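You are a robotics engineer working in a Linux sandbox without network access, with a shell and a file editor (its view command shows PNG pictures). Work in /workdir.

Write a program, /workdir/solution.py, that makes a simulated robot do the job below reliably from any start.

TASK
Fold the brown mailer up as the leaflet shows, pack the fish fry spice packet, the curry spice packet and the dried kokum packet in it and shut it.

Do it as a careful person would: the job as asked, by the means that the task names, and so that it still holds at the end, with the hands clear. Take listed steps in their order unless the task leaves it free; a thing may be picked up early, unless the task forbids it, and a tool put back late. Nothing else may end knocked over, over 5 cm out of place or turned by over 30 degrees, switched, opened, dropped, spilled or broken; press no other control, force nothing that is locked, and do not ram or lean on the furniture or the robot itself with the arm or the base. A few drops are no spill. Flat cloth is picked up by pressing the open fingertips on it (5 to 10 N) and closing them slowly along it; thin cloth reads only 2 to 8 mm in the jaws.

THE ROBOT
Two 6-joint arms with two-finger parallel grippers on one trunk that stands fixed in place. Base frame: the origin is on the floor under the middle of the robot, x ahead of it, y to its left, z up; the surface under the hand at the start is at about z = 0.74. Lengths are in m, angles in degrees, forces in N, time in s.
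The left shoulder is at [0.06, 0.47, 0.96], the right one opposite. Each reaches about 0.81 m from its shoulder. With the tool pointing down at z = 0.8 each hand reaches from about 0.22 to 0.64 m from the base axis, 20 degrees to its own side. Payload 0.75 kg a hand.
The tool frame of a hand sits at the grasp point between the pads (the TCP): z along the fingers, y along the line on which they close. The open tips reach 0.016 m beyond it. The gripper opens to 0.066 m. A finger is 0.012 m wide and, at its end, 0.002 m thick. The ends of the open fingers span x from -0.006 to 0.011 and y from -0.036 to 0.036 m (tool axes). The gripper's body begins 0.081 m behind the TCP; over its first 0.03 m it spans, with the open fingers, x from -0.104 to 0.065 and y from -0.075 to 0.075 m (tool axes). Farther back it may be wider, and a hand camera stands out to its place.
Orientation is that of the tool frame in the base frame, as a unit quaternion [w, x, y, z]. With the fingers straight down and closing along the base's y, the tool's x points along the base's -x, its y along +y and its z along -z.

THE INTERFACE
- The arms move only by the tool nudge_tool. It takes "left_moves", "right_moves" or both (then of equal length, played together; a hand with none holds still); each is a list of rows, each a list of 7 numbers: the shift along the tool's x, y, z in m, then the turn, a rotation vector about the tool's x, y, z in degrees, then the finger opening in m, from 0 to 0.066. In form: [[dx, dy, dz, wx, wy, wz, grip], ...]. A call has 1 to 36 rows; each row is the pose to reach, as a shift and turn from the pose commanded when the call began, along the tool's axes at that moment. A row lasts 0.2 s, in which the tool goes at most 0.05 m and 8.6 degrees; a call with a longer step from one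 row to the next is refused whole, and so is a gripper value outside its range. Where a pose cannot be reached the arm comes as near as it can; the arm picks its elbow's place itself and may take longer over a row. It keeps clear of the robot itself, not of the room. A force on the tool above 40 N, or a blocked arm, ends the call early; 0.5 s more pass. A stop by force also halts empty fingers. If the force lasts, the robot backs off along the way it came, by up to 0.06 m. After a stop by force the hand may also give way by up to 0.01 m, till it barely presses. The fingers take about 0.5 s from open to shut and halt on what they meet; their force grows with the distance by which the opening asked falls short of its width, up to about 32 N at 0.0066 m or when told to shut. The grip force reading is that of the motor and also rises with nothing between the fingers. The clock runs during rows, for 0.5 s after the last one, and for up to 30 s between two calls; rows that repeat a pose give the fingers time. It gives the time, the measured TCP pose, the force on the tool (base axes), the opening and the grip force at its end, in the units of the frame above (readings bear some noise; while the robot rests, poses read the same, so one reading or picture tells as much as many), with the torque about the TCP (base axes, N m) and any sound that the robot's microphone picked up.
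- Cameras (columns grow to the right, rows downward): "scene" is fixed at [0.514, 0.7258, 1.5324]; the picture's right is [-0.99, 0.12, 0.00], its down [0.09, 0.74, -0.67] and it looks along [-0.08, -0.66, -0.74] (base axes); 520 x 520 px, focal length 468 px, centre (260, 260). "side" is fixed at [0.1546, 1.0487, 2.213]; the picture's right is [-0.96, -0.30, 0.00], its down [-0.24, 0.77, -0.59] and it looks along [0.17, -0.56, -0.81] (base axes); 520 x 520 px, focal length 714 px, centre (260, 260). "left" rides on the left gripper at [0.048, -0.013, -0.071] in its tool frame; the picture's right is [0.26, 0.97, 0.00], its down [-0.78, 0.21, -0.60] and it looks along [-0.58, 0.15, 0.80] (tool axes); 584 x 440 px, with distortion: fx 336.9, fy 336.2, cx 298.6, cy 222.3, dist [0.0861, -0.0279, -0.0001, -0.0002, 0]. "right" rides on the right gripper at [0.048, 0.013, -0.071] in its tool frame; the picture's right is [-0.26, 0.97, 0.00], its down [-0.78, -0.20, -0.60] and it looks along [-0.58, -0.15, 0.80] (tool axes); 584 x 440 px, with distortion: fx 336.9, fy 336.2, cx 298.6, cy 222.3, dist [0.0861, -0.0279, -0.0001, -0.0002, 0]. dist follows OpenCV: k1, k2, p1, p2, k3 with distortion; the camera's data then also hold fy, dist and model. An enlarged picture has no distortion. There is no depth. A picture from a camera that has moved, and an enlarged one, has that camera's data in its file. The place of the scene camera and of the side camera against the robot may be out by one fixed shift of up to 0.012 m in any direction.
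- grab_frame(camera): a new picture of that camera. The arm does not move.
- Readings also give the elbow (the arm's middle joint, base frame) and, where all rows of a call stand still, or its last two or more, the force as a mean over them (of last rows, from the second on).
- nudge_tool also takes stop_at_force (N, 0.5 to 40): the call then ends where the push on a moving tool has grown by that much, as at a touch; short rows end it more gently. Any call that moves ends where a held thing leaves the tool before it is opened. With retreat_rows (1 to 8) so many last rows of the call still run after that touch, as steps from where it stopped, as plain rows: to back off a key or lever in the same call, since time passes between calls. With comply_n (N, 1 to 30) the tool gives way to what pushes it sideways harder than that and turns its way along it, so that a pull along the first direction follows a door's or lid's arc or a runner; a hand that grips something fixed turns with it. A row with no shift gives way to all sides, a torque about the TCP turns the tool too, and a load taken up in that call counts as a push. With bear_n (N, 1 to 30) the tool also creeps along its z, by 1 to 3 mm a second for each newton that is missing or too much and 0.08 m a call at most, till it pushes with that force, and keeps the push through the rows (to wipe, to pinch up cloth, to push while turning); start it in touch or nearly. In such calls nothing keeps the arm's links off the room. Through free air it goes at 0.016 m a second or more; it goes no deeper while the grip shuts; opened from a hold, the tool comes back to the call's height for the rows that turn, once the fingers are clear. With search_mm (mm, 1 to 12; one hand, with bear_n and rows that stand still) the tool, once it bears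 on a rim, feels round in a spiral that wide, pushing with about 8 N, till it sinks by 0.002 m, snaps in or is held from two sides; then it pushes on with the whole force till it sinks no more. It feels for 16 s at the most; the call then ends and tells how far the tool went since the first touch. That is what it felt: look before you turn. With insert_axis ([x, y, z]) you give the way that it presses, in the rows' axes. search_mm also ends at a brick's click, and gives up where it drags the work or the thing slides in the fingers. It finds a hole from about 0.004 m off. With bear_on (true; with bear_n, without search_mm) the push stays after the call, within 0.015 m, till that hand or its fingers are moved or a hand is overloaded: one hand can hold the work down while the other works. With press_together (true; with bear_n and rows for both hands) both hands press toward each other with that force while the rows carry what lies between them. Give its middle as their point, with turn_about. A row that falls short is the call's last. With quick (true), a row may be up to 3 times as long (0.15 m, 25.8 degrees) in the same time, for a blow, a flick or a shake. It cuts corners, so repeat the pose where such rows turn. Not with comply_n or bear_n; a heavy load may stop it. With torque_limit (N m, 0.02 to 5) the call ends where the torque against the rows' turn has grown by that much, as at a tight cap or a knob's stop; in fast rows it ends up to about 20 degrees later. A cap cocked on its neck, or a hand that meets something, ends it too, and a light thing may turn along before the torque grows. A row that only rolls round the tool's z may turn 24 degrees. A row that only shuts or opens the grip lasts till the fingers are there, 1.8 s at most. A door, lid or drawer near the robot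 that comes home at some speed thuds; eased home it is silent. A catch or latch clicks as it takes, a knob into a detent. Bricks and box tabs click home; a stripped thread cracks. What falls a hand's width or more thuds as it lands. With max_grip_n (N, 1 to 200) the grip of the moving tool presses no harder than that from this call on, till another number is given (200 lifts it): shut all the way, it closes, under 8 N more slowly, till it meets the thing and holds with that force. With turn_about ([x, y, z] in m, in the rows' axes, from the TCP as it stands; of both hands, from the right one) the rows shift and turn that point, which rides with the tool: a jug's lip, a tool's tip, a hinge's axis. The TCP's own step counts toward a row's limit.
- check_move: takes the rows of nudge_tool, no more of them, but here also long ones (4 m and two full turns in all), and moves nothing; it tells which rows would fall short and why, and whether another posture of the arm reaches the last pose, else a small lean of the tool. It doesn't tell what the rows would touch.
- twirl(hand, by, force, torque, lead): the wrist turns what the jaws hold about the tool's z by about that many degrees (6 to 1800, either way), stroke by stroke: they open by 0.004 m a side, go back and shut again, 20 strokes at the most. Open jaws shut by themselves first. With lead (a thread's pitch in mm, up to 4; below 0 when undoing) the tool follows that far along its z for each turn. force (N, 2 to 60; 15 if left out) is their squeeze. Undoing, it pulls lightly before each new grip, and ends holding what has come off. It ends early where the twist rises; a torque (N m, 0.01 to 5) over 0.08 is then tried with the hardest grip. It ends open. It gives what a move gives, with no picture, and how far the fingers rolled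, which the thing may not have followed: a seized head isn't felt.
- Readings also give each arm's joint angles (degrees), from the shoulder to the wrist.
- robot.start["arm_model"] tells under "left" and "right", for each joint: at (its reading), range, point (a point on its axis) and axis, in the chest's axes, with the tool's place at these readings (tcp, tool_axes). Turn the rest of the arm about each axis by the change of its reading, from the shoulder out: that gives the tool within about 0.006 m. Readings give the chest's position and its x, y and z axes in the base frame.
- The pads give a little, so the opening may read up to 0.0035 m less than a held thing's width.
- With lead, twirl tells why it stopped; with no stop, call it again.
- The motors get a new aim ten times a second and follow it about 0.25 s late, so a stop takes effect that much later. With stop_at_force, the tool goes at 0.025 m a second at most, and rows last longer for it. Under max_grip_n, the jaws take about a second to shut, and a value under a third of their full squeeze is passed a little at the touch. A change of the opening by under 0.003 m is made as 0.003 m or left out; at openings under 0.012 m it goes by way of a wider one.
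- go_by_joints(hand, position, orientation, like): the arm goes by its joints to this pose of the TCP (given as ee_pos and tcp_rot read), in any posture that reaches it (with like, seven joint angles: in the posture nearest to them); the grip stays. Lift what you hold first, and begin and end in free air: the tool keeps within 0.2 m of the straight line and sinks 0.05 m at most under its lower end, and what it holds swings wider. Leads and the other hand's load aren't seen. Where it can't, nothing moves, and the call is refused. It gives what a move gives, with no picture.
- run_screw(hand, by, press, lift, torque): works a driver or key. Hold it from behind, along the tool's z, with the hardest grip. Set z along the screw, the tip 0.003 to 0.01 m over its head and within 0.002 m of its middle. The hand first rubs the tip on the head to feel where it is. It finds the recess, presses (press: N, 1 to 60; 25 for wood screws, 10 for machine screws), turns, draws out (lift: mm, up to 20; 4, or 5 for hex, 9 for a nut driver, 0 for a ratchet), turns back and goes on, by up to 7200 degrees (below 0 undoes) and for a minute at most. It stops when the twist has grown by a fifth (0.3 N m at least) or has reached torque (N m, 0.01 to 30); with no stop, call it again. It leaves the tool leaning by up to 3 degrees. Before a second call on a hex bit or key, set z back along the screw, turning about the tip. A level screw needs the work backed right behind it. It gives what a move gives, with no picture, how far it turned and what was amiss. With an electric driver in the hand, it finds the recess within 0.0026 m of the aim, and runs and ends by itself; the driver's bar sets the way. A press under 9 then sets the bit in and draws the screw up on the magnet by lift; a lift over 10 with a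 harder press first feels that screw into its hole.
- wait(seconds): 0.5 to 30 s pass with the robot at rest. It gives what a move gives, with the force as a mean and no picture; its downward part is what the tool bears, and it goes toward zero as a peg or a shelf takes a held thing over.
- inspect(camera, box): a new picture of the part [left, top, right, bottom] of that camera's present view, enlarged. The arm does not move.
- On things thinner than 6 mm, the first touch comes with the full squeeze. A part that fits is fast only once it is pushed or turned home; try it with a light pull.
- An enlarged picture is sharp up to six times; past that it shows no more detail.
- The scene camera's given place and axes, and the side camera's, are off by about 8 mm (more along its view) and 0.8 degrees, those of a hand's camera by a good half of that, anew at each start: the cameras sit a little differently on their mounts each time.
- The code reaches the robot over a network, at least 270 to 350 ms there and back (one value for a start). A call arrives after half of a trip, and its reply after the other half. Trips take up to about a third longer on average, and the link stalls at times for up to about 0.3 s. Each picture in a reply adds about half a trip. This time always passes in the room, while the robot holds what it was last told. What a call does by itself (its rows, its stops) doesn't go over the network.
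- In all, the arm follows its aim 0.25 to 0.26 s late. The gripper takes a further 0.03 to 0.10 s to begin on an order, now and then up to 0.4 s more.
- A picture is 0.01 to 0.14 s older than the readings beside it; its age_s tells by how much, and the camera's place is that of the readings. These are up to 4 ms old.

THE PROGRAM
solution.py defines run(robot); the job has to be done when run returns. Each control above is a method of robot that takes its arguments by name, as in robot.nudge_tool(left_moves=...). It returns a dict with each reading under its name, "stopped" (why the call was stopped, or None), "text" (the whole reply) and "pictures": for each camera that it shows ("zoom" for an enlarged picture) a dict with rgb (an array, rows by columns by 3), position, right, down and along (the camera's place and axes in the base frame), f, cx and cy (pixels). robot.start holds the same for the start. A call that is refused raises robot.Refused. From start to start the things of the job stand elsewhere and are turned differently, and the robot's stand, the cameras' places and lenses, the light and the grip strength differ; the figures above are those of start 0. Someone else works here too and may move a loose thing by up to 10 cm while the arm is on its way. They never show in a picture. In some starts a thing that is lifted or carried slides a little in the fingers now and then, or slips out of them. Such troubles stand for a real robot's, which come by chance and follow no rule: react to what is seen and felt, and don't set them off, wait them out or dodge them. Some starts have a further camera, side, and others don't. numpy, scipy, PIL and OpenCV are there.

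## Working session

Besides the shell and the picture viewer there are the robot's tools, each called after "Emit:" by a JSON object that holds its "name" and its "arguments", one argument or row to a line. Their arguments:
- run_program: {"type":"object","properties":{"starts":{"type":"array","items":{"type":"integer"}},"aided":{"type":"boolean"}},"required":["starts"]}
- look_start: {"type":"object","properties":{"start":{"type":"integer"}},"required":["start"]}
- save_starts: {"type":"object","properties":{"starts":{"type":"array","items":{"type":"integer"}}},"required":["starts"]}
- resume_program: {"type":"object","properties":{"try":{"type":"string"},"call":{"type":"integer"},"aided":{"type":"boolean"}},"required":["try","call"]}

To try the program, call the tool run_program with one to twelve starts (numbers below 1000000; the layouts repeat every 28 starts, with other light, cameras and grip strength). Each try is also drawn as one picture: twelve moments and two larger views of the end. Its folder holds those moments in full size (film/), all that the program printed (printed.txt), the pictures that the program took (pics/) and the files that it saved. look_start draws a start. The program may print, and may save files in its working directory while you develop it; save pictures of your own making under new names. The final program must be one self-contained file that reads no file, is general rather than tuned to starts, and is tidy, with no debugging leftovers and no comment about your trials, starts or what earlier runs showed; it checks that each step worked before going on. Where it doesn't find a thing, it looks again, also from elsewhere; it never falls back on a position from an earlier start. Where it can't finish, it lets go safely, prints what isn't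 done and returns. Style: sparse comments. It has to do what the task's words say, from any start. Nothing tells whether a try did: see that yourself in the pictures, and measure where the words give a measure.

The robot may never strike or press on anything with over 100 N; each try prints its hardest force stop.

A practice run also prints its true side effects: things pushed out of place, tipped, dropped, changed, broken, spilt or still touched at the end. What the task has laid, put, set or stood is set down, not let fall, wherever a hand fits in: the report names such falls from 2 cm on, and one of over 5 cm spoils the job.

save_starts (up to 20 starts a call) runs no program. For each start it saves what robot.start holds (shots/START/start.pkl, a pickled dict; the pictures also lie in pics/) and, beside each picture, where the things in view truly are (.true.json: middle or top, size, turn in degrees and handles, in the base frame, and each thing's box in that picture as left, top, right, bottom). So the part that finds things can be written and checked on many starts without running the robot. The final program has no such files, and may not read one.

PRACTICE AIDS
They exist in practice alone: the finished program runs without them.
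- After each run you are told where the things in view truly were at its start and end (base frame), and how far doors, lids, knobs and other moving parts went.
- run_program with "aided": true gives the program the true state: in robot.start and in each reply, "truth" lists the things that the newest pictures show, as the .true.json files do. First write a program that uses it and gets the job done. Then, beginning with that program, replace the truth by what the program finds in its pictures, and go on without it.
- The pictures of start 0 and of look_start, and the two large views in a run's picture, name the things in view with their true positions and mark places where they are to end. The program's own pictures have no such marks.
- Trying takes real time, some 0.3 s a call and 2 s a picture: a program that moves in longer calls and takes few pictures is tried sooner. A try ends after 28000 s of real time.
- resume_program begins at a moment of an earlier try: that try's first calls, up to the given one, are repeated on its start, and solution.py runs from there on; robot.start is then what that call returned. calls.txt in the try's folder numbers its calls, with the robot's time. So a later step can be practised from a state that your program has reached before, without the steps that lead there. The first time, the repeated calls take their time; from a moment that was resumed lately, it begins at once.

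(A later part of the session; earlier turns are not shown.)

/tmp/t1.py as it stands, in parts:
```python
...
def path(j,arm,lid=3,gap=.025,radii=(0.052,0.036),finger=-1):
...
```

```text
truly, at the start (base frame, m): brown mailer middle [0.328, 0.069, 0.741], turned -105.0 degrees; fish fry spice packet middle [0.421, -0.37, 0.752], turned -52.0 degrees; brown mailer inside top [0.332, 0.068, 0.743], turned -105.0 degrees; curry spice packet middle [0.499, -0.316, 0.752], turned -59.0 degrees; dried kokum packet middle [0.577, -0.261, 0.752], turned -53.0 degrees; brown mailer back wall middle [0.413, 0.046, 0.741], turned to -0.0 degrees (shut 90.0, open 0.0); brown mailer right back ear middle [0.379, -0.072, 0.741], turned to 0.0 degrees (shut 90.0, open 0.0); brown mailer right outer wall middle [0.291, -0.066, 0.741], turned to -0.0 degrees (shut 90.0, open 0.0); brown mailer right wall top middle [0.281, -0.104, 0.741], turned to 0.0 degrees (shut 90.0, open 0.0); brown mailer front wall middle [0.244, 0.092, 0.741], turned to -0.0 degrees (shut 90.0, open 0.0); brown mailer lid middle [0.496, 0.023, 0.741], turned to -0.0 degrees (shut 90.0, open 0.0); narrow parcel tray middle [0.499, -0.316, 0.745], turned -55.0 degrees; brown mailer right front ear middle [0.212, -0.026, 0.741], turned to -0.0 degrees (shut 90.0, open 0.0); brown mailer right lid wing middle [0.464, -0.091, 0.741], turned to 0.0 degrees (shut 90.0, open 0.0); brown mailer right inner wall middle [0.27, -0.142, 0.741], turned to 0.0 degrees (shut 90.0, open 0.0); brown mailer left back ear middle [0.444, 0.165, 0.741], turned to 0.0 degrees (shut 90.0, open 0.0)
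truly, at the end (base frame, m): brown mailer middle [0.323, 0.112, 0.741], turned -87.0 degrees; fish fry spice packet middle [0.322, 0.117, 0.751], turned -85.0 degrees; brown mailer inside top [0.327, 0.112, 0.743], turned -87.0 degrees; curry spice packet middle [0.321, 0.115, 0.767], turned -85.0 degrees; dried kokum packet middle [0.323, 0.111, 0.783], turned -86.0 degrees; brown mailer left wall top middle [0.317, 0.212, 0.814], turned to 93.0 degrees (shut 90.0, open 0.0); brown mailer left outer wall middle [0.317, 0.215, 0.778], turned to 89.6 degrees (shut 90.0, open 0.0); brown mailer left lid wing middle [0.32, 0.202, 0.786], turned to 93.6 degrees (shut 90.0, open 0.0); brown mailer left front ear middle [0.288, 0.21, 0.777], turned to 89.5 degrees (shut 90.0, open 0.0); brown mailer left inner wall middle [0.317, 0.208, 0.779], turned to 86.4 degrees (shut 90.0, open 0.0); brown mailer left back ear middle [0.345, 0.214, 0.776], turned to 89.5 degrees (shut 90.0, open 0.0); brown mailer right wall top middle [0.328, 0.012, 0.814], turned to 93.5 degrees (shut 90.0, open 0.0); brown mailer right outer wall middle [0.329, 0.009, 0.778], turned to 89.6 degrees (shut 90.0, open 0.0); brown mailer right front ear middle [0.299, 0.01, 0.777], turned to 89.5 degrees (shut 90.0, open 0.0); brown mailer right inner wall middle [0.328, 0.016, 0.778], turned to 85.9 degrees (shut 90.0, open 0.0); brown mailer right lid wing middle [0.33, 0.022, 0.786], turned to 93.7 degrees (shut 90.0, open 0.0)
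truly, parts that move: brown mailer back wall turns from 90 (shut) to 0 (open) degrees: -0 at the start, -0 to 151.1 on the way, 91 at the end; brown mailer right back ear turns from 90 (shut) to 0 (open) degrees: 0 at the start, -44 to 172 on the way, 89.5 at the end; brown mailer right outer wall turns from 90 (shut) to 0 (open) degrees: -0 at the start, -0 to 90.3 on the way, 89.6 at the end; brown mailer right wall top turns from 90 (shut) to 0 (open) degrees: 0 at the start, -0.1 to 99.1 on the way, 93.5 at the end; brown mailer front wall turns from 90 (shut) to 0 (open) degrees: -0 at the start, -0 to 135.8 on the way, 89.3 at the end; brown mailer lid turns from 90 (shut) to 0 (open) degrees: -0 at the start, -63.2 to 91.5 on the way, 91.4 at the end; brown mailer right front ear turns from 90 (shut) to 0 (open) degrees: -0 at the start, -11.5 to 172 on the way, 89.5 at the end; brown mailer right lid wing turns from 90 (shut) to 0 (open) degrees: 0 at the start, -1.5 to 172 on the way, 93.7 at the end

start 206: the program ran to its end; ended at 712 s after 354 calls; force stops 0; side effects: none; picture: runs/105_start206/film.png
truly, at the start (base frame, m): brown mailer middle [0.337, 0.225, 0.741], turned -73.0 degrees; fish fry spice packet middle [0.3, -0.165, 0.752], turned -81.0 degrees; brown mailer inside top [0.341, 0.226, 0.743], turned -73.0 degrees; curry spice packet middle [0.395, -0.155, 0.752], turned -88.0 degrees; dried kokum packet middle [0.489, -0.146, 0.752], turned -82.0 degrees; narrow parcel tray middle [0.395, -0.155, 0.745], turned -84.0 degrees; brown mailer right front ear middle [0.29, 0.082, 0.741], turned to -0.0 degrees (shut 90.0, open 0.0); brown mailer right outer wall middle [0.378, 0.091, 0.741], turned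 to -0.0 degrees (shut 90.0, open 0.0); brown mailer front wall middle [0.253, 0.199, 0.741], turned to -0.0 degrees (shut 90.0, open 0.0); brown mailer right inner wall middle [0.401, 0.015, 0.741], turned to 0.0 degrees (shut 90.0, open 0.0); brown mailer right wall top middle [0.39, 0.053, 0.741], turned to 0.0 degrees (shut 90.0, open 0.0); brown mailer right back ear middle [0.456, 0.132, 0.741], turned to 0.0 degrees (shut 90.0, open 0.0); brown mailer back wall middle [0.422, 0.25, 0.741], turned to -0.0 degrees (shut 90.0, open 0.0); brown mailer left front ear middle [0.219, 0.317, 0.741], turned to -0.0 degrees (shut 90.0, open 0.0); brown mailer right lid wing middle [0.538, 0.162, 0.741], turned to 0.0 degrees (shut 90.0, open 0.0); brown mailer left outer wall middle [0.296, 0.358, 0.741], turned to -0.0 degrees (shut 90.0, open 0.0)
truly, at the end (base frame, m): brown mailer middle [0.327, 0.112, 0.741], turned -88.0 degrees; fish fry spice packet middle [0.325, 0.114, 0.751], turned -86.0 degrees; brown mailer inside top [0.331, 0.112, 0.743], turned -88.0 degrees; curry spice packet middle [0.327, 0.111, 0.767], turned -87.0 degrees; dried kokum packet middle [0.327, 0.112, 0.783], turned -87.0 degrees; brown mailer left wall top middle [0.323, 0.212, 0.814], turned to 92.5 degrees (shut 90.0, open 0.0); brown mailer left outer wall middle [0.323, 0.215, 0.778], turned to 89.6 degrees (shut 90.0, open 0.0); narrow parcel tray middle [0.395, -0.155, 0.745], turned -84.0 degrees; brown mailer left lid wing middle [0.326, 0.203, 0.786], turned to 92.2 degrees (shut 90.0, open 0.0); brown mailer left front ear middle [0.294, 0.21, 0.777], turned to 89.5 degrees (shut 90.0, open 0.0); brown mailer left inner wall middle [0.323, 0.208, 0.779], turned to 86.9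 degrees (shut 90.0, open 0.0); brown mailer left back ear middle [0.351, 0.213, 0.776], turned to 89.5 degrees (shut 90.0, open 0.0); brown mailer right wall top middle [0.331, 0.012, 0.814], turned to 93.6 degrees (shut 90.0, open 0.0); brown mailer right outer wall middle [0.332, 0.008, 0.778], turned to 89.6 degrees (shut 90.0, open 0.0); brown mailer right front ear middle [0.302, 0.01, 0.777], turned to 89.5 degrees (shut 90.0, open 0.0); brown mailer right inner wall middle [0.331, 0.015, 0.778], turned to 85.8 degrees (shut 90.0, open 0.0)
truly, parts that move: brown mailer right front ear turns from 90 (shut) to 0 (open) degrees: -0 at the start, -15.8 to 172 on the way, 89.5 at the end; brown mailer right outer wall turns from 90 (shut) to 0 (open) degrees: -0 at the start, -0.3 to 90.3 on the way, 89.6 at the end; brown mailer front wall turns from 90 (shut) to 0 (open) degrees: -0 at the start, -0 to 134.7 on the way, 89.3 at the end; brown mailer right inner wall turns from 90 (shut) to 0 (open) degrees: 0 at the start, 0 to 110.6 on the way, 85.8 at the end; brown mailer right wall top turns from 90 (shut) to 0 (open) degrees: 0 at the start, -0.2 to 98.9 on the way, 93.6 at the end; brown mailer right back ear turns from 90 (shut) to 0 (open) degrees: 0 at the start, -44.1 to 172 on the way, 89.5 at the end; brown mailer back wall turns from 90 (shut) to 0 (open) degrees: -0 at the start, -0 to 151.1 on the way, 91 at the end; brown mailer left front ear turns from 90 (shut) to 0 (open) degrees: -0 at the start, -0.2 to 172 on the way, 89.5 at the end

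start 207: the program ran to its end; ended at 691 s after 344 calls; force stops 0; side effects: none; picture: runs/105_start207/film.png
truly, at the start (base frame, m): brown mailer middle [0.342, 0.041, 0.741], turned -94.0 degrees; fish fry spice packet middle [0.364, -0.317, 0.752], turned -81.0 degrees; brown mailer inside top [0.346, 0.041, 0.743], turned -94.0 degrees; curry spice packet middle [0.459, -0.307, 0.752], turned -88.0 degrees; dried kokum packet middle [0.553, -0.296, 0.752], turned -82.0 degrees; narrow parcel tray middle [0.459, -0.307, 0.745], turned -84.0 degrees; brown mailer front wall middle [0.254, 0.048, 0.741], turned to -0.0 degrees (shut 90.0, open 0.0); brown mailer right front ear middle [0.246, -0.075, 0.741], turned to -0.0 degrees (shut 90.0, open 0.0); brown mailer right outer wall middle [0.331, -0.099, 0.741], turned to -0.0 degrees (shut 90.0, open 0.0); brown mailer right inner wall middle [0.325, -0.177, 0.741], turned to 0.0 degrees (shut 90.0, open 0.0); brown mailer right wall top middle [0.328, -0.138, 0.741], turned to 0.0 degrees (shut 90.0, open 0.0); brown mailer back wall middle [0.43, 0.034, 0.741], turned to -0.0 degrees (shut 90.0, open 0.0); brown mailer right back ear middle [0.419, -0.088, 0.741], turned to 0.0 degrees (shut 90.0, open 0.0); brown mailer left front ear middle [0.265, 0.17, 0.741], turned to -0.0 degrees (shut 90.0, open 0.0); brown mailer left outer wall middle [0.353, 0.18, 0.741], turned to -0.0 degrees (shut 90.0, open 0.0); brown mailer left back ear middle [0.438, 0.157, 0.741], turned to 0.0 degrees (shut 90.0, open 0.0)
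truly, at the end (base frame, m): brown mailer middle [0.32, 0.109, 0.741], turned -87.0 degrees; fish fry spice packet middle [0.32, 0.112, 0.751], turned -85.0 degrees; brown mailer inside top [0.324, 0.11, 0.743], turned -87.0 degrees; curry spice packet middle [0.32, 0.112, 0.767], turned -86.0 degrees; dried kokum packet middle [0.321, 0.109, 0.783], turned -87.0 degrees; brown mailer left wall top middle [0.314, 0.209, 0.814], turned to 91.5 degrees (shut 90.0, open 0.0); brown mailer left outer wall middle [0.314, 0.213, 0.778], turned to 89.6 degrees (shut 90.0, open 0.0); brown mailer left lid wing middle [0.317, 0.2, 0.786], turned to 93.3 degrees (shut 90.0, open 0.0); brown mailer left front ear middle [0.285, 0.208, 0.777], turned to 89.5 degrees (shut 90.0, open 0.0); brown mailer left inner wall middle [0.314, 0.206, 0.779], turned to 88.0 degrees (shut 90.0, open 0.0); brown mailer left back ear middle [0.342, 0.211, 0.776], turned to 89.5 degrees (shut 90.0, open 0.0); brown mailer right wall top middle [0.326, 0.009, 0.814], turned to 93.7 degrees (shut 90.0, open 0.0); narrow parcel tray middle [0.459, -0.307, 0.745], turned -84.0 degrees; brown mailer right outer wall middle [0.326, 0.006, 0.778], turned to 89.6 degrees (shut 90.0, open 0.0); brown mailer right front ear middle [0.297, 0.008, 0.777], turned to 89.5 degrees (shut 90.0, open 0.0); brown mailer right inner wall middle [0.325, 0.013, 0.778], turned to 85.7 degrees (shut 90.0, open 0.0)
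truly, parts that move: brown mailer front wall turns from 90 (shut) to 0 (open) degrees: -0 at the start, -0 to 138.6 on the way, 89.3 at the end; brown mailer right front ear turns from 90 (shut) to 0 (open) degrees: -0 at the start, -8.7 to 172 on the way, 89.5 at the end; brown mailer right outer wall turns from 90 (shut) to 0 (open) degrees: -0 at the start, -0.1 to 90.3 on the way, 89.6 at the end; brown mailer right inner wall turns from 90 (shut) to 0 (open) degrees: 0 at the start, 0 to 110.7 on the way, 85.7 at the end; brown mailer right wall top turns from 90 (shut) to 0 (open) degrees: 0 at the start, -0.2 to 99.1 on the way, 93.7 at the end; brown mailer back wall turns from 90 (shut) to 0 (open) degrees: -0 at the start, -0 to 151.2 on the way, 91 at the end; brown mailer right back ear turns from 90 (shut) to 0 (open) degrees: 0 at the start, -44.5 to 172 on the way, 89.5 at the end; brown mailer left front ear turns from 90 (shut) to 0 (open) degrees: -0 at the start, -8.6 to 172 on the way, 89.5 at the end

start 208: the program ran to its end; ended at 748 s after 369 calls; force stops 0; side effects: none; picture: runs/105_start208/film.png
truly, at the start (base frame, m): brown mailer middle [0.257, 0.034, 0.741], turned -101.0 degrees; fish fry spice packet middle [0.495, -0.31, 0.752], turned 81.0 degrees; brown mailer inside top [0.261, 0.033, 0.743], turned -101.0 degrees; curry spice packet middle [0.402, -0.29, 0.752], turned 74.0 degrees; dried kokum packet middle [0.309, -0.271, 0.752], turned 80.0 degrees; brown mailer back wall middle [0.344, 0.016, 0.741], turned to -0.0 degrees (shut 90.0, open 0.0); brown mailer lid middle [0.428, -0.001, 0.741], turned to -0.0 degrees (shut 90.0, open 0.0); brown mailer left back ear middle [0.366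, 0.137, 0.741], turned to 0.0 degrees (shut 90.0, open 0.0); brown mailer right back ear middle [0.318, -0.104, 0.741], turned to 0.0 degrees (shut 90.0, open 0.0); brown mailer left lid wing middle [0.451, 0.116, 0.741], turned to 0.0 degrees (shut 90.0, open 0.0); brown mailer right lid wing middle [0.404, -0.117, 0.741], turned to 0.0 degrees (shut 90.0, open 0.0); brown mailer left outer wall middle [0.285, 0.171, 0.741], turned to -0.0 degrees (shut 90.0, open 0.0); brown mailer tuck flap middle [0.509, -0.017, 0.741], turned to -0.0 degrees (shut 90.0, open 0.0); brown mailer right outer wall middle [0.23, -0.104, 0.741], turned to -0.0 degrees (shut 90.0, open 0.0); brown mailer front wall middle [0.171, 0.051, 0.741], turned to -0.0 degrees (shut 90.0, open 0.0); brown mailer left wall top middle [0.293, 0.21, 0.741], turned to 0.0 degrees (shut 90.0, open 0.0)
truly, at the end (base frame, m): brown mailer middle [0.294, 0.101, 0.741], turned -84.0 degrees; fish fry spice packet middle [0.292, 0.106, 0.751], turned 98.0 degrees; brown mailer inside top [0.298, 0.101, 0.743], turned -84.0 degrees; curry spice packet middle [0.294, 0.1, 0.767], turned 97.0 degrees; dried kokum packet middle [0.296, 0.105, 0.783], turned 96.0 degrees; brown mailer left wall top middle [0.283, 0.201, 0.814], turned to 91.2 degrees (shut 90.0, open 0.0); brown mailer left outer wall middle [0.283, 0.204, 0.778], turned to 89.6 degrees (shut 90.0, open 0.0); brown mailer left back ear middle [0.311, 0.203, 0.776], turned to 89.5 degrees (shut 90.0, open 0.0); brown mailer left lid wing middle [0.286, 0.191, 0.786], turned to 93.5 degrees (shut 90.0, open 0.0); brown mailer left inner wall middle [0.283, 0.197, 0.779], turned to 88.2 degrees (shut 90.0, open 0.0); brown mailer left front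 ear middle [0.254, 0.197, 0.777], turned to 89.5 degrees (shut 90.0, open 0.0); narrow parcel tray middle [0.402, -0.29, 0.745], turned 78.0 degrees; brown mailer right wall top middle [0.305, 0.001, 0.814], turned to 93.6 degrees (shut 90.0, open 0.0); brown mailer right outer wall middle [0.305, -0.002, 0.778], turned to 89.6 degrees (shut 90.0, open 0.0); brown mailer right front ear middle [0.276, -0.002, 0.777], turned to 89.5 degrees (shut 90.0, open 0.0); brown mailer right inner wall middle [0.304, 0.005, 0.778], turned to 85.8 degrees (shut 90.0, open 0.0)
truly, parts that move: brown mailer back wall turns from 90 (shut) to 0 (open) degrees: -0 at the start, -0 to 151.4 on the way, 91 at the end; brown mailer lid turns from 90 (shut) to 0 (open) degrees: -0 at the start, -62.4 to 91.5 on the way, 91.4 at the end; brown mailer left back ear turns from 90 (shut) to 0 (open) degrees: 0 at the start, -37.3 to 172 on the way, 89.5 at the end; brown mailer right back ear turns from 90 (shut) to 0 (open) degrees: 0 at the start, -45.3 to 172 on the way, 89.5 at the end; brown mailer left lid wing turns from 90 (shut) to 0 (open) degrees: 0 at the start, -20.6 to 172 on the way, 93.5 at the end; brown mailer right lid wing turns from 90 (shut) to 0 (open) degrees: 0 at the start, -2.4 to 172 on the way, 93.6 at the end; brown mailer left outer wall turns from 90 (shut) to 0 (open) degrees: -0 at the start, -0 to 90.4 on the way, 89.6 at the end; brown mailer tuck flap turns from 90 (shut) to 0 (open) degrees: -0 at the start, -3 to 131.9 on the way, 88.3 at the end
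```

```bash
cd /workdir && cat runs/105_start202/printed.txt; ls runs/105_start202/pics | wc -l; ls runs/105_start202/film; sed -n 1,3p runs/105_start202/calls.txt | cut -c1-250; sed -n 751,820p solution.py
```

```text
Not done: pack the packets; shut the lid. Reason: the fish fry packet is not in the mailer.
458
00_0s.png
01_52s.png
02_101s.png
03_192s.png
04_312s.png
05_483s.png
06_700s.png
07_864s.png
08_1066s.png
09_1388s.png
10_1712s.png
11_2031s.png
1 1.5 s go_by_joints
2 3.0 s go_by_joints
3 3.4 s grab_frame
# ---------------------------------------------------------------- the packets

PACKETS = {'fish fry': (1.15, 0.1), 'curry': (0.15, 1.6), 'dried kokum': (0.45, -0.6)}
PACKET = np.array([0.1, 0.056, 0.016])
CORNERS = np.array([(x, y, z) for x in (-0.5, 0.5) for y in (-0.5, 0.5) for z in (-0.5, 0.5)]) * PACKET


def packet_outlines(picture, name, strength):
    """Outline pixels of the largest patches that have a packet's colour."""
    chroma = -np.diff(picture.logs, axis=2)
    chroma -= np.median(chroma[picture.free > 0.5], 0)
    colour = np.array(PACKETS[name])
    along, aside = (chroma @ way / (colour @ colour) for way in (colour, colour[::-1] * [1, -1]))
    bright = picture.logs.max(2) > np.percentile(picture.light, 75) - 1.6
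    mask = ((along > strength) & (np.abs(aside) < 0.4 * along) & bright).astype(np.uint8)
    mask = cv2.medianBlur(mask, 3)
    _, labels = cv2.connectedComponents(cv2.dilate(mask, np.ones((7, 7))))
    sizes = np.bincount(labels[mask > 0], minlength=1)
    for label in np.argsort(-sizes)[:3]:
        if sizes[label] > 150:
            hull = cv2.convexHull(cv2.findNonZero(mask * (labels == label)))
            filled = cv2.fillConvexPoly(np.zeros_like(mask), hull, 1)
            yield cv2.findContours(filled, cv2.RETR_EXTERNAL, cv2.CHAIN_APPROX_NONE)[0][0][:, 0].astype(float)


def attitude(spot):
    """Axes of a packet at a spot: (x, y, z, yaw, lean about x, lean about y)."""
    return rot(np.radians([*spot[4:], 0])) @ rot_z(spot[3])


def find_packet(picture, place, axes, name, height, may_lean):
    """A packet's spot and the share of its outline that fits; it lies flat unless leaning fits clearly better."""
    def match(outline, start):
        def misses(x):
            corners = x[:3] + CORNERS @ attitude(np.r_[x, 0, 0][:6]).T
            pixels = picture.pixels((corners - place) @ axes)
            hull = pixels[cv2.convexHull(pixels.astype(np.float32), returnPoints=False)[:, 0]]
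            edges = np.roll(hull, -1, 0) - hull
            normals = edges[:, ::-1] * [1, -1] / np.linalg.norm(edges, axis=1)[:, None]
            afloat = (corners[:, 2].min() + PACKET[2] / 2 - height) / 0.01
            return ((outline[:, None] - hull) * normals).sum(2).max(1) + 1, np.full(30, afloat), edges

        x = least_squares(lambda x: np.concatenate(misses(x)[:2]), start, loss='cauchy', f_scale=1.5, max_nfev=30,
                          x_scale=[0.001, 0.001, 0.002, 1, 2, 2][:len(start)]).x
        errors, _, edges = misses(x)
        return np.r_[x, 0, 0][:6], (np.abs(errors) < 2.5).sum() / np.abs(edges).max(1).sum()

    fits = []
    for outline in (*packet_outlines(picture, name, 0.45), *packet_outlines(picture, name, 0.22)):
        flat = first = (outline - picture.centre) / picture.focal
        for _ in range(3):
            flat = flat + first - (picture.pixels(np.c_[flat, np.ones(len(flat))]) - picture.centre) / picture.focal
        rays = np.c_[flat, np.ones(len(flat))] @ axes.T
        if rays[:, 2].max() > -0.2:
            continue
        ground = place + rays * ((height - place[2]) / rays[:, 2:])
        middle, sides, yaw = cv2.minAreaRect(ground[:, :2].astype(np.float32))
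        if 0.035 < max(sides) < 0.16 and 0.1 < middle[0] < 0.85 and abs(middle[1]) < 0.7:
            starts = [(*middle, height, turn) for turn in (yaw, yaw + 90)]
            fits += [(*match(outline, start), outline, start) for start in starts]
    spot, share = max(fits, key=lambda result: result[1], default=(None, 0))[:2]
    if may_lean and share < 0.7:
        leaning = [match(outline, (*start, *lean)) for _, fitting, outline, start in fits if fitting > 0.15
                   for lean in ((25, 0), (-25, 0), (0, 25), (0, -25))]
        better, most = max(leaning, key=lambda result: result[1], default=(None, 0))
        if most > max(0.8, share + 0.15):
            return better, most
    return spot, share
```

View /workdir/runs/105_start202/film.png

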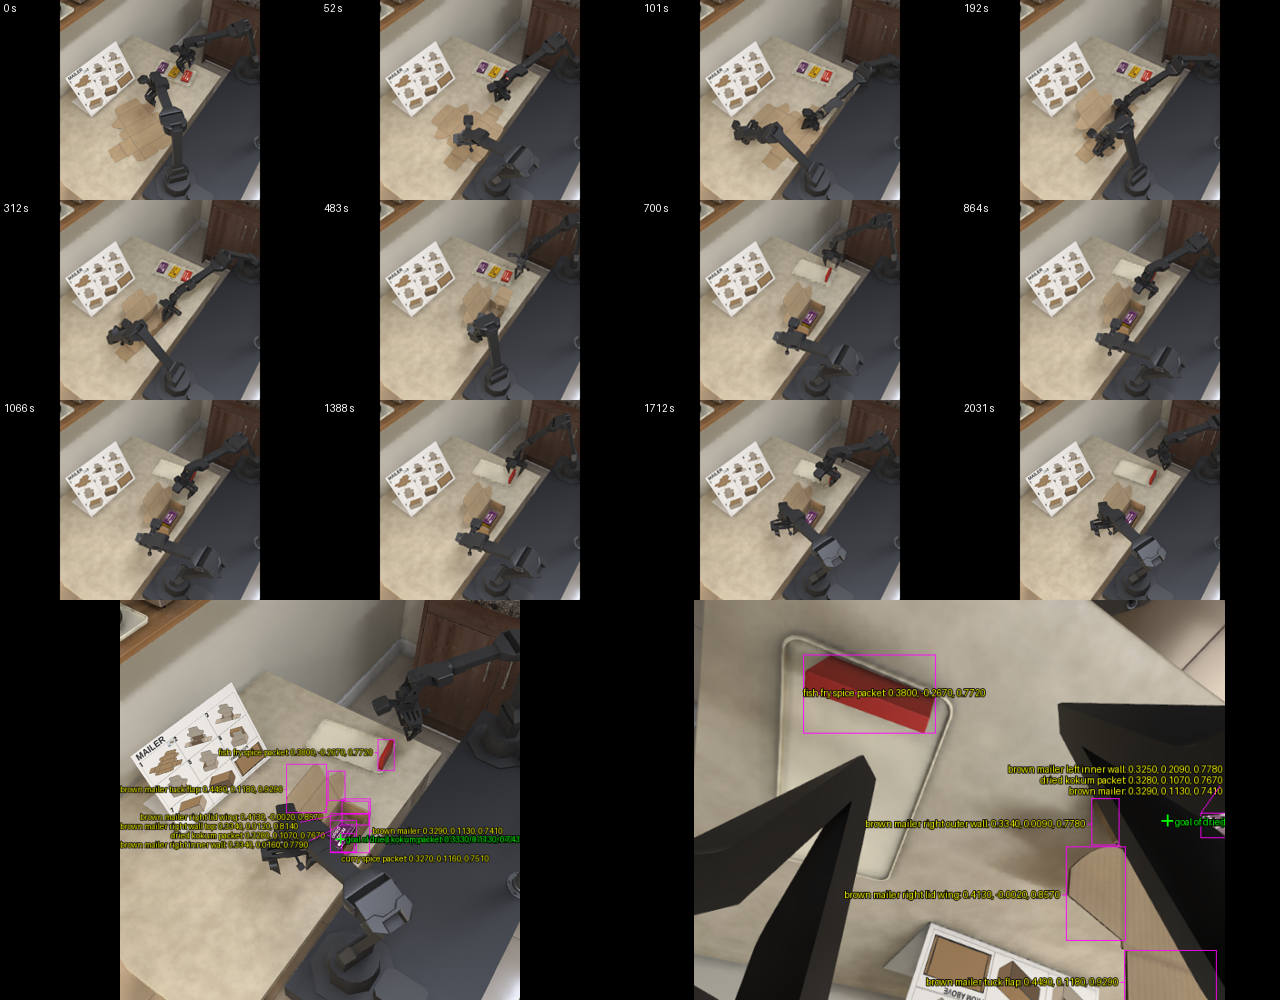

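```bash
cd /workdir && awk '$2>470 && $2<720' runs/105_start202/calls.txt | tr '\n' ';' | cut -c1-3500; echo; ls runs/105_start202/pics | grep png | awk 'NR>30 && NR<90' | tr '\n' ' '; cat runs/105_start202/pics/$(ls runs/105_start202/pics | grep json | sed -n 50p) | head -c 700; echo; sed -n 70,319p solution.py
```

```text
228 470.6 s nudge_tool;229 471.0 s grab_frame;230 473.8 s nudge_tool;231 475.3 s nudge_tool;232 476.8 s nudge_tool;233 478.6 s nudge_tool;234 479.0 s grab_frame;235 482.9 s nudge_tool;236 490.8 s nudge_tool;237 492.4 s nudge_tool;238 494.1 s nudge_tool;239 496.1 s nudge_tool;240 497.8 s nudge_tool;241 500.5 s nudge_tool;242 502.5 s nudge_tool;243 506.1 s nudge_tool;244 508.0 s nudge_tool;245 509.6 s nudge_tool;246 512.2 s nudge_tool;247 514.5 s nudge_tool;248 517.6 s nudge_tool;249 519.4 s nudge_tool;250 521.2 s nudge_tool;251 523.2 s nudge_tool;252 523.7 s grab_frame;253 525.9 s nudge_tool;254 527.3 s nudge_tool;255 527.8 s grab_frame;256 530.6 s nudge_tool;257 531.0 s grab_frame;258 533.1 s nudge_tool;259 534.8 s nudge_tool;260 536.5 s nudge_tool;261 538.5 s nudge_tool;262 539.8 s nudge_tool;263 541.7 s nudge_tool;264 543.5 s nudge_tool;265 545.4 s nudge_tool;266 546.5 s go_by_joints;267 546.9 s grab_frame;268 549.2 s nudge_tool;269 550.6 s nudge_tool;270 551.0 s grab_frame;271 553.9 s nudge_tool;272 554.3 s grab_frame;273 556.9 s nudge_tool;274 558.6 s nudge_tool;275 560.3 s nudge_tool;276 563.1 s nudge_tool;277 565.1 s nudge_tool;278 567.0 s nudge_tool;279 569.2 s nudge_tool;280 569.6 s grab_frame;281 572.0 s nudge_tool;282 573.5 s nudge_tool;283 573.9 s grab_frame;284 576.8 s nudge_tool;285 577.2 s grab_frame;286 579.9 s nudge_tool;287 581.6 s nudge_tool;288 583.3 s nudge_tool;289 585.0 s nudge_tool;290 588.0 s nudge_tool;291 589.8 s nudge_tool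;292 591.7 s nudge_tool;293 593.6 s nudge_tool;294 594.0 s grab_frame;295 596.6 s nudge_tool;296 598.0 s nudge_tool;297 598.4 s grab_frame;298 601.1 s nudge_tool;299 601.5 s grab_frame;300 604.8 s nudge_tool;301 605.1 s grab_frame;302 607.5 s nudge_tool;303 609.7 s nudge_tool;304 610.1 s grab_frame;305 612.1 s nudge_tool;306 613.9 s nudge_tool;307 615.5 s nudge_tool;308 617.2 s nudge_tool;309 619.1 s nudge_tool;310 619.5 s grab_frame;311 623.4 s nudge_tool;312 625.1 s nudge_tool;313 627.2 s nudge_tool;314 629.9 s nudge_tool;315 631.8 s nudge_tool;316 633.7 s nudge_tool;317 635.2 s nudge_tool;318 635.5 s grab_frame;319 638.0 s nudge_tool;320 640.3 s nudge_tool;321 640.7 s grab_frame;322 642.4 s nudge_tool;323 644.1 s nudge_tool;324 645.7 s nudge_tool;325 647.4 s nudge_tool;326 649.3 s nudge_tool;327 649.6 s grab_frame;328 653.8 s nudge_tool;329 655.5 s nudge_tool;330 657.2 s nudge_tool;331 659.2 s nudge_tool;332 660.7 s nudge_tool;333 663.0 s nudge_tool;334 664.9 s nudge_tool;335 666.4 s nudge_tool;336 666.8 s grab_frame;337 669.1 s nudge_tool;338 670.6 s nudge_tool;339 671.0 s grab_frame;340 673.7 s nudge_tool;341 674.0 s grab_frame;342 677.4 s nudge_tool;343 679.1 s nudge_tool;344 680.8 s nudge_tool;345 683.4 s nudge_tool;346 685.4 s nudge_tool;347 687.2 s nudge_tool;348 689.3 s nudge_tool;349 689.7 s grab_frame;350 692.0 s nudge_tool;351 693.5 s nudge_tool;352 694.0 s grab_frame;353 696.7 s nudge_tool;354 697.1 s grab_frame;355 700.0 s nudge_tool;356 701.7 s nudge_tool;357 703.4 s nudge_tool;358 706.1 s nudge_tool;359 708.0 s nudge_tool;360 710.0 s nudge_tool;361 712.1 s nudge_tool;362 712.4 s grab_frame;363 715.1 s nudge_tool;364 716.5 s nudge_tool;365 716.9 s grab_frame;366 719.5 s nudge_tool;367 719.9 s grab_frame;

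1051_right.png 1061_right.png 1064_right.png 1066_right.png 1075_right.png 1078_right.png 1080_right.png 1089_right.png 1092_right.png 1094_right.png 1103_right.png 1106_right.png 1109_right.png 1118_right.png 1121_right.png 1123_right.png 1132_right.png 1135_right.png 1137_right.png 1147_right.png 1150_right.png 1152_right.png 115_left.png 1161_right.png 1164_right.png 1167_right.png 1176_right.png 121_left.png 130_left.png 141_left.png 145_left.png 156_left.png 167_left.png 170_left.png 176_left.png 183_left.png 190_left.png 192_left.png 201_left.png 225_left.png 234_right.png 241_right.png 245_right.png 252_right.png 254_right.png 263_right.png 270_left.png 275_right.png 295_right.png 298_right.png 300_right.png 311_right.png 314_right.png 316_right.png 325_right.png 328_right.png 330_right.png 339_right.png 343_right.png {"position": [0.2775, -0.0306, 0.9853], "right": [-0.9661, 0.2553, -0.0373], "down": [0.1496, 0.6718, 0.7255], "along": [0.2103, 0.6953, -0.6873], "f": 336.9, "cx": 298.6, "cy": 222.3, "fy": 336.2, "dist": [0.0861, -0.0279, -0.0001, -0.0002, 0], "model": "radial", "age_s": 0.114}
# ---------------------------------------------------------------- arms

class Arm:
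    """One arm, with its sag, joint friction and softness allowed for."""

    UPPER, BEND, FORE, HAND = 0.30594, 11.31, 0.3, 0.1996
    LOW = np.array([-172, -100, 5, -172, 8, -172])
    HIGH = np.array([172, 68, 175, 172, 123, 172])
    STIFFNESS = np.array([1.1, 5.5, 4.3, 1.0, 1.0, 0.2])

    def __init__(self, rig, name):
        self.rig, self.name = rig, name
        self.side = 1 if name == 'left' else -1
        self.shoulder = np.array([0.06, 0.47 * self.side, 0.96])
        self.error = np.zeros(9)
        self.way = np.zeros(6)
        self.reset(min(OPEN, self.width()))

    def reset(self, grip):
        self.sent, self.aim = (*self.reading(), grip), (*self.read(), grip)
        self.q = self.strained = self.joints()
        self.push, self.unsure = np.zeros(3), True

    def reading(self):
        w, x, y, z = self.rig.state[self.name + '_tcp_rot']
        return np.array(self.rig.state[self.name + '_ee_pos']), Rotation.from_quat([x, y, z, w]).as_matrix()

    def read(self, error=None):
        """Where the tool truly is, given the errors of the six joint readings and of the shoulder's place."""
        error = self.error if error is None else error
        p, axes = self.reading()
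        (a, plain), (b, true) = self.links(self.joints())[:2], self.links(self.joints() + error[:6])[:2]
        return p + b - a + error[6:], true @ plain.T @ axes

    def tip(self, finger=0):
        """Where one fingertip, or the middle between both, truly is."""
        p, axes = self.read()
        return p + axes @ (TIP + [0, self.side * finger * self.width() / 2, 0])

    def joints(self):
        return np.delete(self.rig.state[self.name + '_joint angles'], 2)

    def width(self):
        return self.rig.state[self.name + '_width']

    def force(self):
        return np.array(self.rig.state[self.name + '_contact_force'])

    def links(self, q):
        """Tool position and axes, and each joint's point and axis."""
        waist = rot_z(-self.side * q[0])
        upper = waist @ rot_y(q[1])
        fore = upper @ rot_y(q[2])
        rolled = fore @ rot_z(-self.side * q[3])
        axes = rolled @ rot_y(q[4]) @ rot_z(-self.side * q[5])
        elbow = self.shoulder + upper @ [0.06, 0, 0.3]
        wrist = elbow + fore[:, 2] * self.FORE
        points = np.array([self.shoulder, self.shoulder, elbow, wrist, wrist, wrist])
        spins = np.array([-self.side * UP, waist[:, 1], waist[:, 1], -self.side * fore[:, 2],
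                          rolled[:, 1], -self.side * axes[:, 2]])
        return wrist + axes[:, 2] * self.HAND, axes, points, spins

    def solve(self, p, axes, slack=0):
        """Joint readings for a true tool pose, or None; the last joint may stay short by slack."""
        d = p - self.error[6:] - axes[:, 2] * self.HAND - self.shoulder
        span = np.linalg.norm(d)
        if not 0.12 < span < self.UPPER + self.FORE - 0.006:
            return None
        heading = np.degrees(np.arctan2(d[1], d[0]))
        slope = np.degrees(np.arccos(d[2] / span))
        upper, fore = (np.degrees(np.arccos((a * a + span * span - b * b) / (2 * a * span)))
                       for a, b in ((self.UPPER, self.FORE), (self.FORE, self.UPPER)))
        lift = slope - upper - self.BEND
        m = (rot_z(heading) @ rot_y(slope + fore)).T @ axes
        a, b, c = np.degrees([np.arctan2(m[1, 2], m[0, 2]), np.arccos(np.clip(m[2, 2], -1, 1)),
                              np.arctan2(m[2, 1], -m[2, 0])])
        q = np.array([-self.side * heading, lift, slope + fore - lift, -self.side * a, b, -self.side * c])
        q -= self.error[:6]
        q[5] = np.clip(q[5], -170, 170) if abs(q[5]) < 170 + slack else q[5]
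        return q if np.all((q > self.LOW) & (q < self.HIGH)) else None

    def nearest(self, p, axes):
        """Joint readings for a pose or None, with the tool leaning a little about its tip where that is needed."""
        tip = p + axes @ TIP
        spin = np.cross(axes[:, 2], tip - self.shoulder)
        for lean in np.arange(0, 12, 0.5):
            leaning = rot(spin * np.radians(lean) / np.linalg.norm(spin)) @ axes
            q = self.solve(tip - leaning @ TIP, leaning, 9)
            if q is not None:
                return q
        return None

    def reach(self, pose):
        q = self.nearest(*pose[:2])
        if q is None:
            raise Trouble(f'the {self.name} hand cannot reach {pose[0].round(2)}')
        return q

    def pointing(self, tip):
        """A pose for dragging with the shut fingers; near the shoulder they lean back, or friction wedges them down."""
        out = (tip - self.shoulder)[:2]
        tilt = np.interp(np.linalg.norm(out), (0.38, 0.5, 0.72), (-12, 14, 40))
        axes = tool(np.degrees(np.arctan2(out[1], out[0])), tilt)
        return tip - axes @ TIP, axes, 0.0

    def viewing(self, point, heading, slant, distance):
        """Pose from which the hand's camera sees a point between the open fingers."""
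        axes = tool(heading, slant - 27)
        camera, sight = np.array([[0.048, -0.013 * self.side, -0.071], [-0.455, 0.117 * self.side, 0.883]])
        p = point - axes @ (camera + sight * distance)
        wrist = p - axes[:, 2] * self.HAND - self.shoulder
        out = np.linalg.norm(wrist[:2])
        excess = 1 - np.clip(out, 0.165, np.sqrt(0.58 ** 2 - wrist[2] ** 2)) / out
        return p - wrist * [excess, excess, 0], axes, OPEN

    def command(self, pose, push):
        """The pose to ask for so that the arm rests at pose and pushes with push."""
        q = self.reach(pose)
        p, _, points, spins = self.links(q)
        lever = np.cross(spins, p - points)
        strained = q + lever @ push / self.STIFFNESS
        self.way = np.clip(self.way + (strained - self.strained) / 0.1, -1, 1)
        self.q, self.strained = q, strained
        elbow, wrist, hand = (np.hypot(*(x - self.shoulder)[:2]) for x in (points[2], points[3], p))
        load = 0.4 * elbow + 0.4 * wrist + 0.2 * hand
        sag = np.array([0, 3.35 * load, 1.35 * (0.7 * wrist + 0.3 * hand - elbow),
                        -1.5 * lever[3, 2], -lever[4, 2], 0])
        friction = np.array([0.15, 0.05 + 2 * load, 0.43, 0.18, 0.2, 0.18])
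        return (*self.links(strained - sag + friction * self.way)[:2], pose[2])

    def rows(self, poses, push=(0, 0, 0), step=0.035, turn=7.5, dwell=0):
        """Rows through the poses; the push goes over evenly into the new one."""
        path = [self.aim]
        for pose in poses:
            path += between(path[-1], pose, step, turn)
        quick = 3 if step > 0.05 else 1
        rows = [self.sent]
        for i, pose in enumerate(path[1:], 1):
            now = self.push + (np.array(push) - self.push) * i / (len(path) - 1)
            rows += between(rows[-1], self.command(pose, now), 0.049 * quick, 8.5 * quick)
        self.aim, self.sent, self.push = path[-1], rows[-1], np.array(push, float)
        return rows[1:] + rows[-1:] * round(dwell / 0.2)

    def go(self, *poses, **options):
        self.rig.go({self: poses}, **options)

    def settle(self):
        """Work off an error that friction has left, by stepping aside and back."""
        error = self.read()[0] - self.aim[0]
        if np.linalg.norm(error) > 0.002:
            self.go(self.shifted(-error * 0.005 / np.linalg.norm(error)), self.aim, step=0.003)

    def grip(self, opening, force=200):
        move = self.sent, self.rows([self.shifted(grip=opening)], self.push, dwell=0.4)
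        self.rig.play({self: move}, max_grip_n=force)

    def shifted(self, shift=(0, 0, 0), grip=None):
        return self.aim[0] + shift, self.aim[1], self.aim[2] if grip is None else grip

    def route(self, pose):
        """Poses on the straight way in joint space to a pose."""
        goal = self.reach(pose)
        n = int(np.abs(goal - self.q).max() / 17) + 1
        poses = []
        for t in np.arange(1, n + 1) / n:
            p, axes = self.links(self.q + (goal - self.q) * t + self.error[:6])[:2]
            p += self.error[6:]
            p[2] = max(p[2], min(pose[0][2], self.aim[0][2]))
            poses.append((p, axes, pose[2]))
        return poses

    def travel(self, pose):
        self.rig.travel({self: pose})

    def jump(self, pose):
        """Go by joints, after which the commanded pose is known exactly."""
        p, axes, _ = self.command(pose, np.zeros(3))
        x, y, z, w = map(float, Rotation.from_matrix(axes).as_quat())
        self.rig.call('go_by_joints', hand=self.name, position=p.tolist(), orientation=[w, x, y, z],
                      like=np.insert(self.q, 2, 0).tolist())
        self.sent, self.aim, self.push = (p, axes, self.aim[2]), (*pose[:2], self.aim[2]), np.zeros(3)
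        self.unsure = False


class Rig:
    """The robot's two arms and its latest readings."""

    def __init__(self, robot):
        self.robot, self.state = robot, robot.start
        self.left, self.right = Arm(self, 'left'), Arm(self, 'right')
        self.clicks = 0

    def call(self, control, **arguments):
        try:
            self.state = getattr(self.robot, control)(**arguments)
        except self.robot.Refused as refusal:
            self.restart(self.left, self.right)
            raise Trouble(f'a move was refused: {refusal}') from None

    def restart(self, *stopped):
        """A stop leaves both arms slack: go on from their readings, and let the other hand press again."""
        pressing = {arm: (arm.aim, arm.push) for arm in (self.left, self.right)
                    if arm not in stopped and arm.push.any()}
        for arm in (self.left, self.right):
            arm.reset(arm.aim[2])
        for arm, (aim, push) in pressing.items():
            arm.go(aim, push=push)

    def play(self, moves, **options):
        """Play the rows of one or both arms: {arm: (pose commanded before, rows)}."""
        count = max(len(rows) for _, rows in moves.values())
        left = {arm: [start] + rows + rows[-1:] * (count - len(rows)) for arm, (start, rows) in moves.items()}
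        while count > 0:
            call = {arm.name + '_moves': [
                [*map(float, (*(axes.T @ (q - p)), *np.degrees(rotvec(axes.T @ r)), np.clip(grip, 0, OPEN)))]
                for q, r, grip in rows[:36]] for arm, ((p, axes, _), *rows) in left.items()}
            self.call('nudge_tool', **call, **options)
            self.clicks += 'click' in self.state.get('heard', '')
            short = {arm: text for arm in left for key, text in self.state.items()
                     if arm.name + ' hand out of reach' in key}
            for arm in short:
                arm.unsure = True
            stop = self.state['stopped']
            if not stop:
                done = min([int(re.search(r'\d+', text)[0]) for text in short.values()], default=36)
                left = {arm: rows[done:] for arm, rows in left.items()}
            elif 'left the tool' in stop:
                row = int(re.search(r'row (\d+)', stop)[1])
                left = {arm: left[arm][max(1, row - 1):] if arm in left else [arm.sent] * (count + 2 - max(2, row))
                        for arm in (self.left, self.right)}
                left = {arm: [(*arm.reading(), rows[0][2])] + rows for arm, rows in left.items()}
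            else:
                self.restart(*moves)
                raise Trouble('a move was cut short')
            count = min(map(len, left.values())) - 1

    def go(self, paths, push=(0, 0, 0), **options):
        """Move one or both arms through their poses: {arm: poses}."""
        self.play({arm: (arm.sent, arm.rows(poses, push[arm] if isinstance(push, dict) else push, **options))
                   for arm, poses in paths.items()})

    def travel(self, goals):
        """Move one or both arms quickly through free air: {arm: pose}."""
        self.play({arm: (arm.sent, arm.rows(arm.route(pose), step=0.09, turn=22, dwell=0.2))
                   for arm, pose in goals.items()}, quick=True)
        for arm in goals:
            if arm.unsure or np.linalg.norm((arm.read()[0] - arm.aim[0]) / [0.009, 0.009, 0.0055]) > 1:
                arm.jump(arm.aim)
```

```bash
cd /workdir && python3 - <<'E'
from PIL import Image, ImageDraw
import glob,re,os
fs=sorted(glob.glob('runs/105_start202/pics/*.png'),key=lambda f:int(os.path.basename(f).split('_')[0]))
g=[(int(l.split()[0]),float(l.split()[1])) for l in open('runs/105_start202/calls.txt') if 'grab' in l]
print(len(fs),len(g),[os.path.basename(f) for f in fs[:5]])
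off=len(fs)-len(g)
sel=[(f,c) for f,c in zip(fs[off:],g) if 445<c[1]<720]
print([(os.path.basename(f),c) for f,c in sel])
W,H=350,264
sel=sel[:20]
m=Image.new('RGB',(W*5,H*4))
for i,(f,c) in enumerate(sel):
    im=Image.open(f).convert('RGB').resize((W,H)); ImageDraw.Draw(im).text((4,4),f'{os.path.basename(f)} {c}',fill=(0,255,0)); m.paste(im,((i%5)*W,(i//5)*H))
m.save('m202.png')
E
```

```text
229 225 ['000_scene.png', '000_left.png', '000_right.png', '000_side.png', '003_left.png']
[('263_right.png', (222, 458.4)), ('270_left.png', (229, 471.0)), ('275_right.png', (234, 479.0)), ('295_right.png', (252, 523.7)), ('298_right.png', (255, 527.8)), ('300_right.png', (257, 531.0)), ('311_right.png', (267, 546.9)), ('314_right.png', (270, 551.0)), ('316_right.png', (272, 554.3)), ('325_right.png', (280, 569.6)), ('328_right.png', (283, 573.9)), ('330_right.png', (285, 577.2)), ('339_right.png', (294, 594.0)), ('343_right.png', (297, 598.4)), ('345_right.png', (299, 601.5)), ('347_right.png', (301, 605.1)), ('350_right.png', (304, 610.1)), ('356_left.png', (310, 619.5)), ('365_right.png', (318, 635.5)), ('368_right.png', (321, 640.7)), ('374_left.png', (327, 649.6)), ('384_right.png', (336, 666.8)), ('387_right.png', (339, 671.0)), ('389_right.png', (341, 674.0)), ('397_right.png', (349, 689.7)), ('400_right.png', (352, 694.0)), ('402_right.png', (354, 697.1)), ('411_right.png', (362, 712.4)), ('414_right.png', (365, 716.9)), ('416_right.png', (367, 719.9))]
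```

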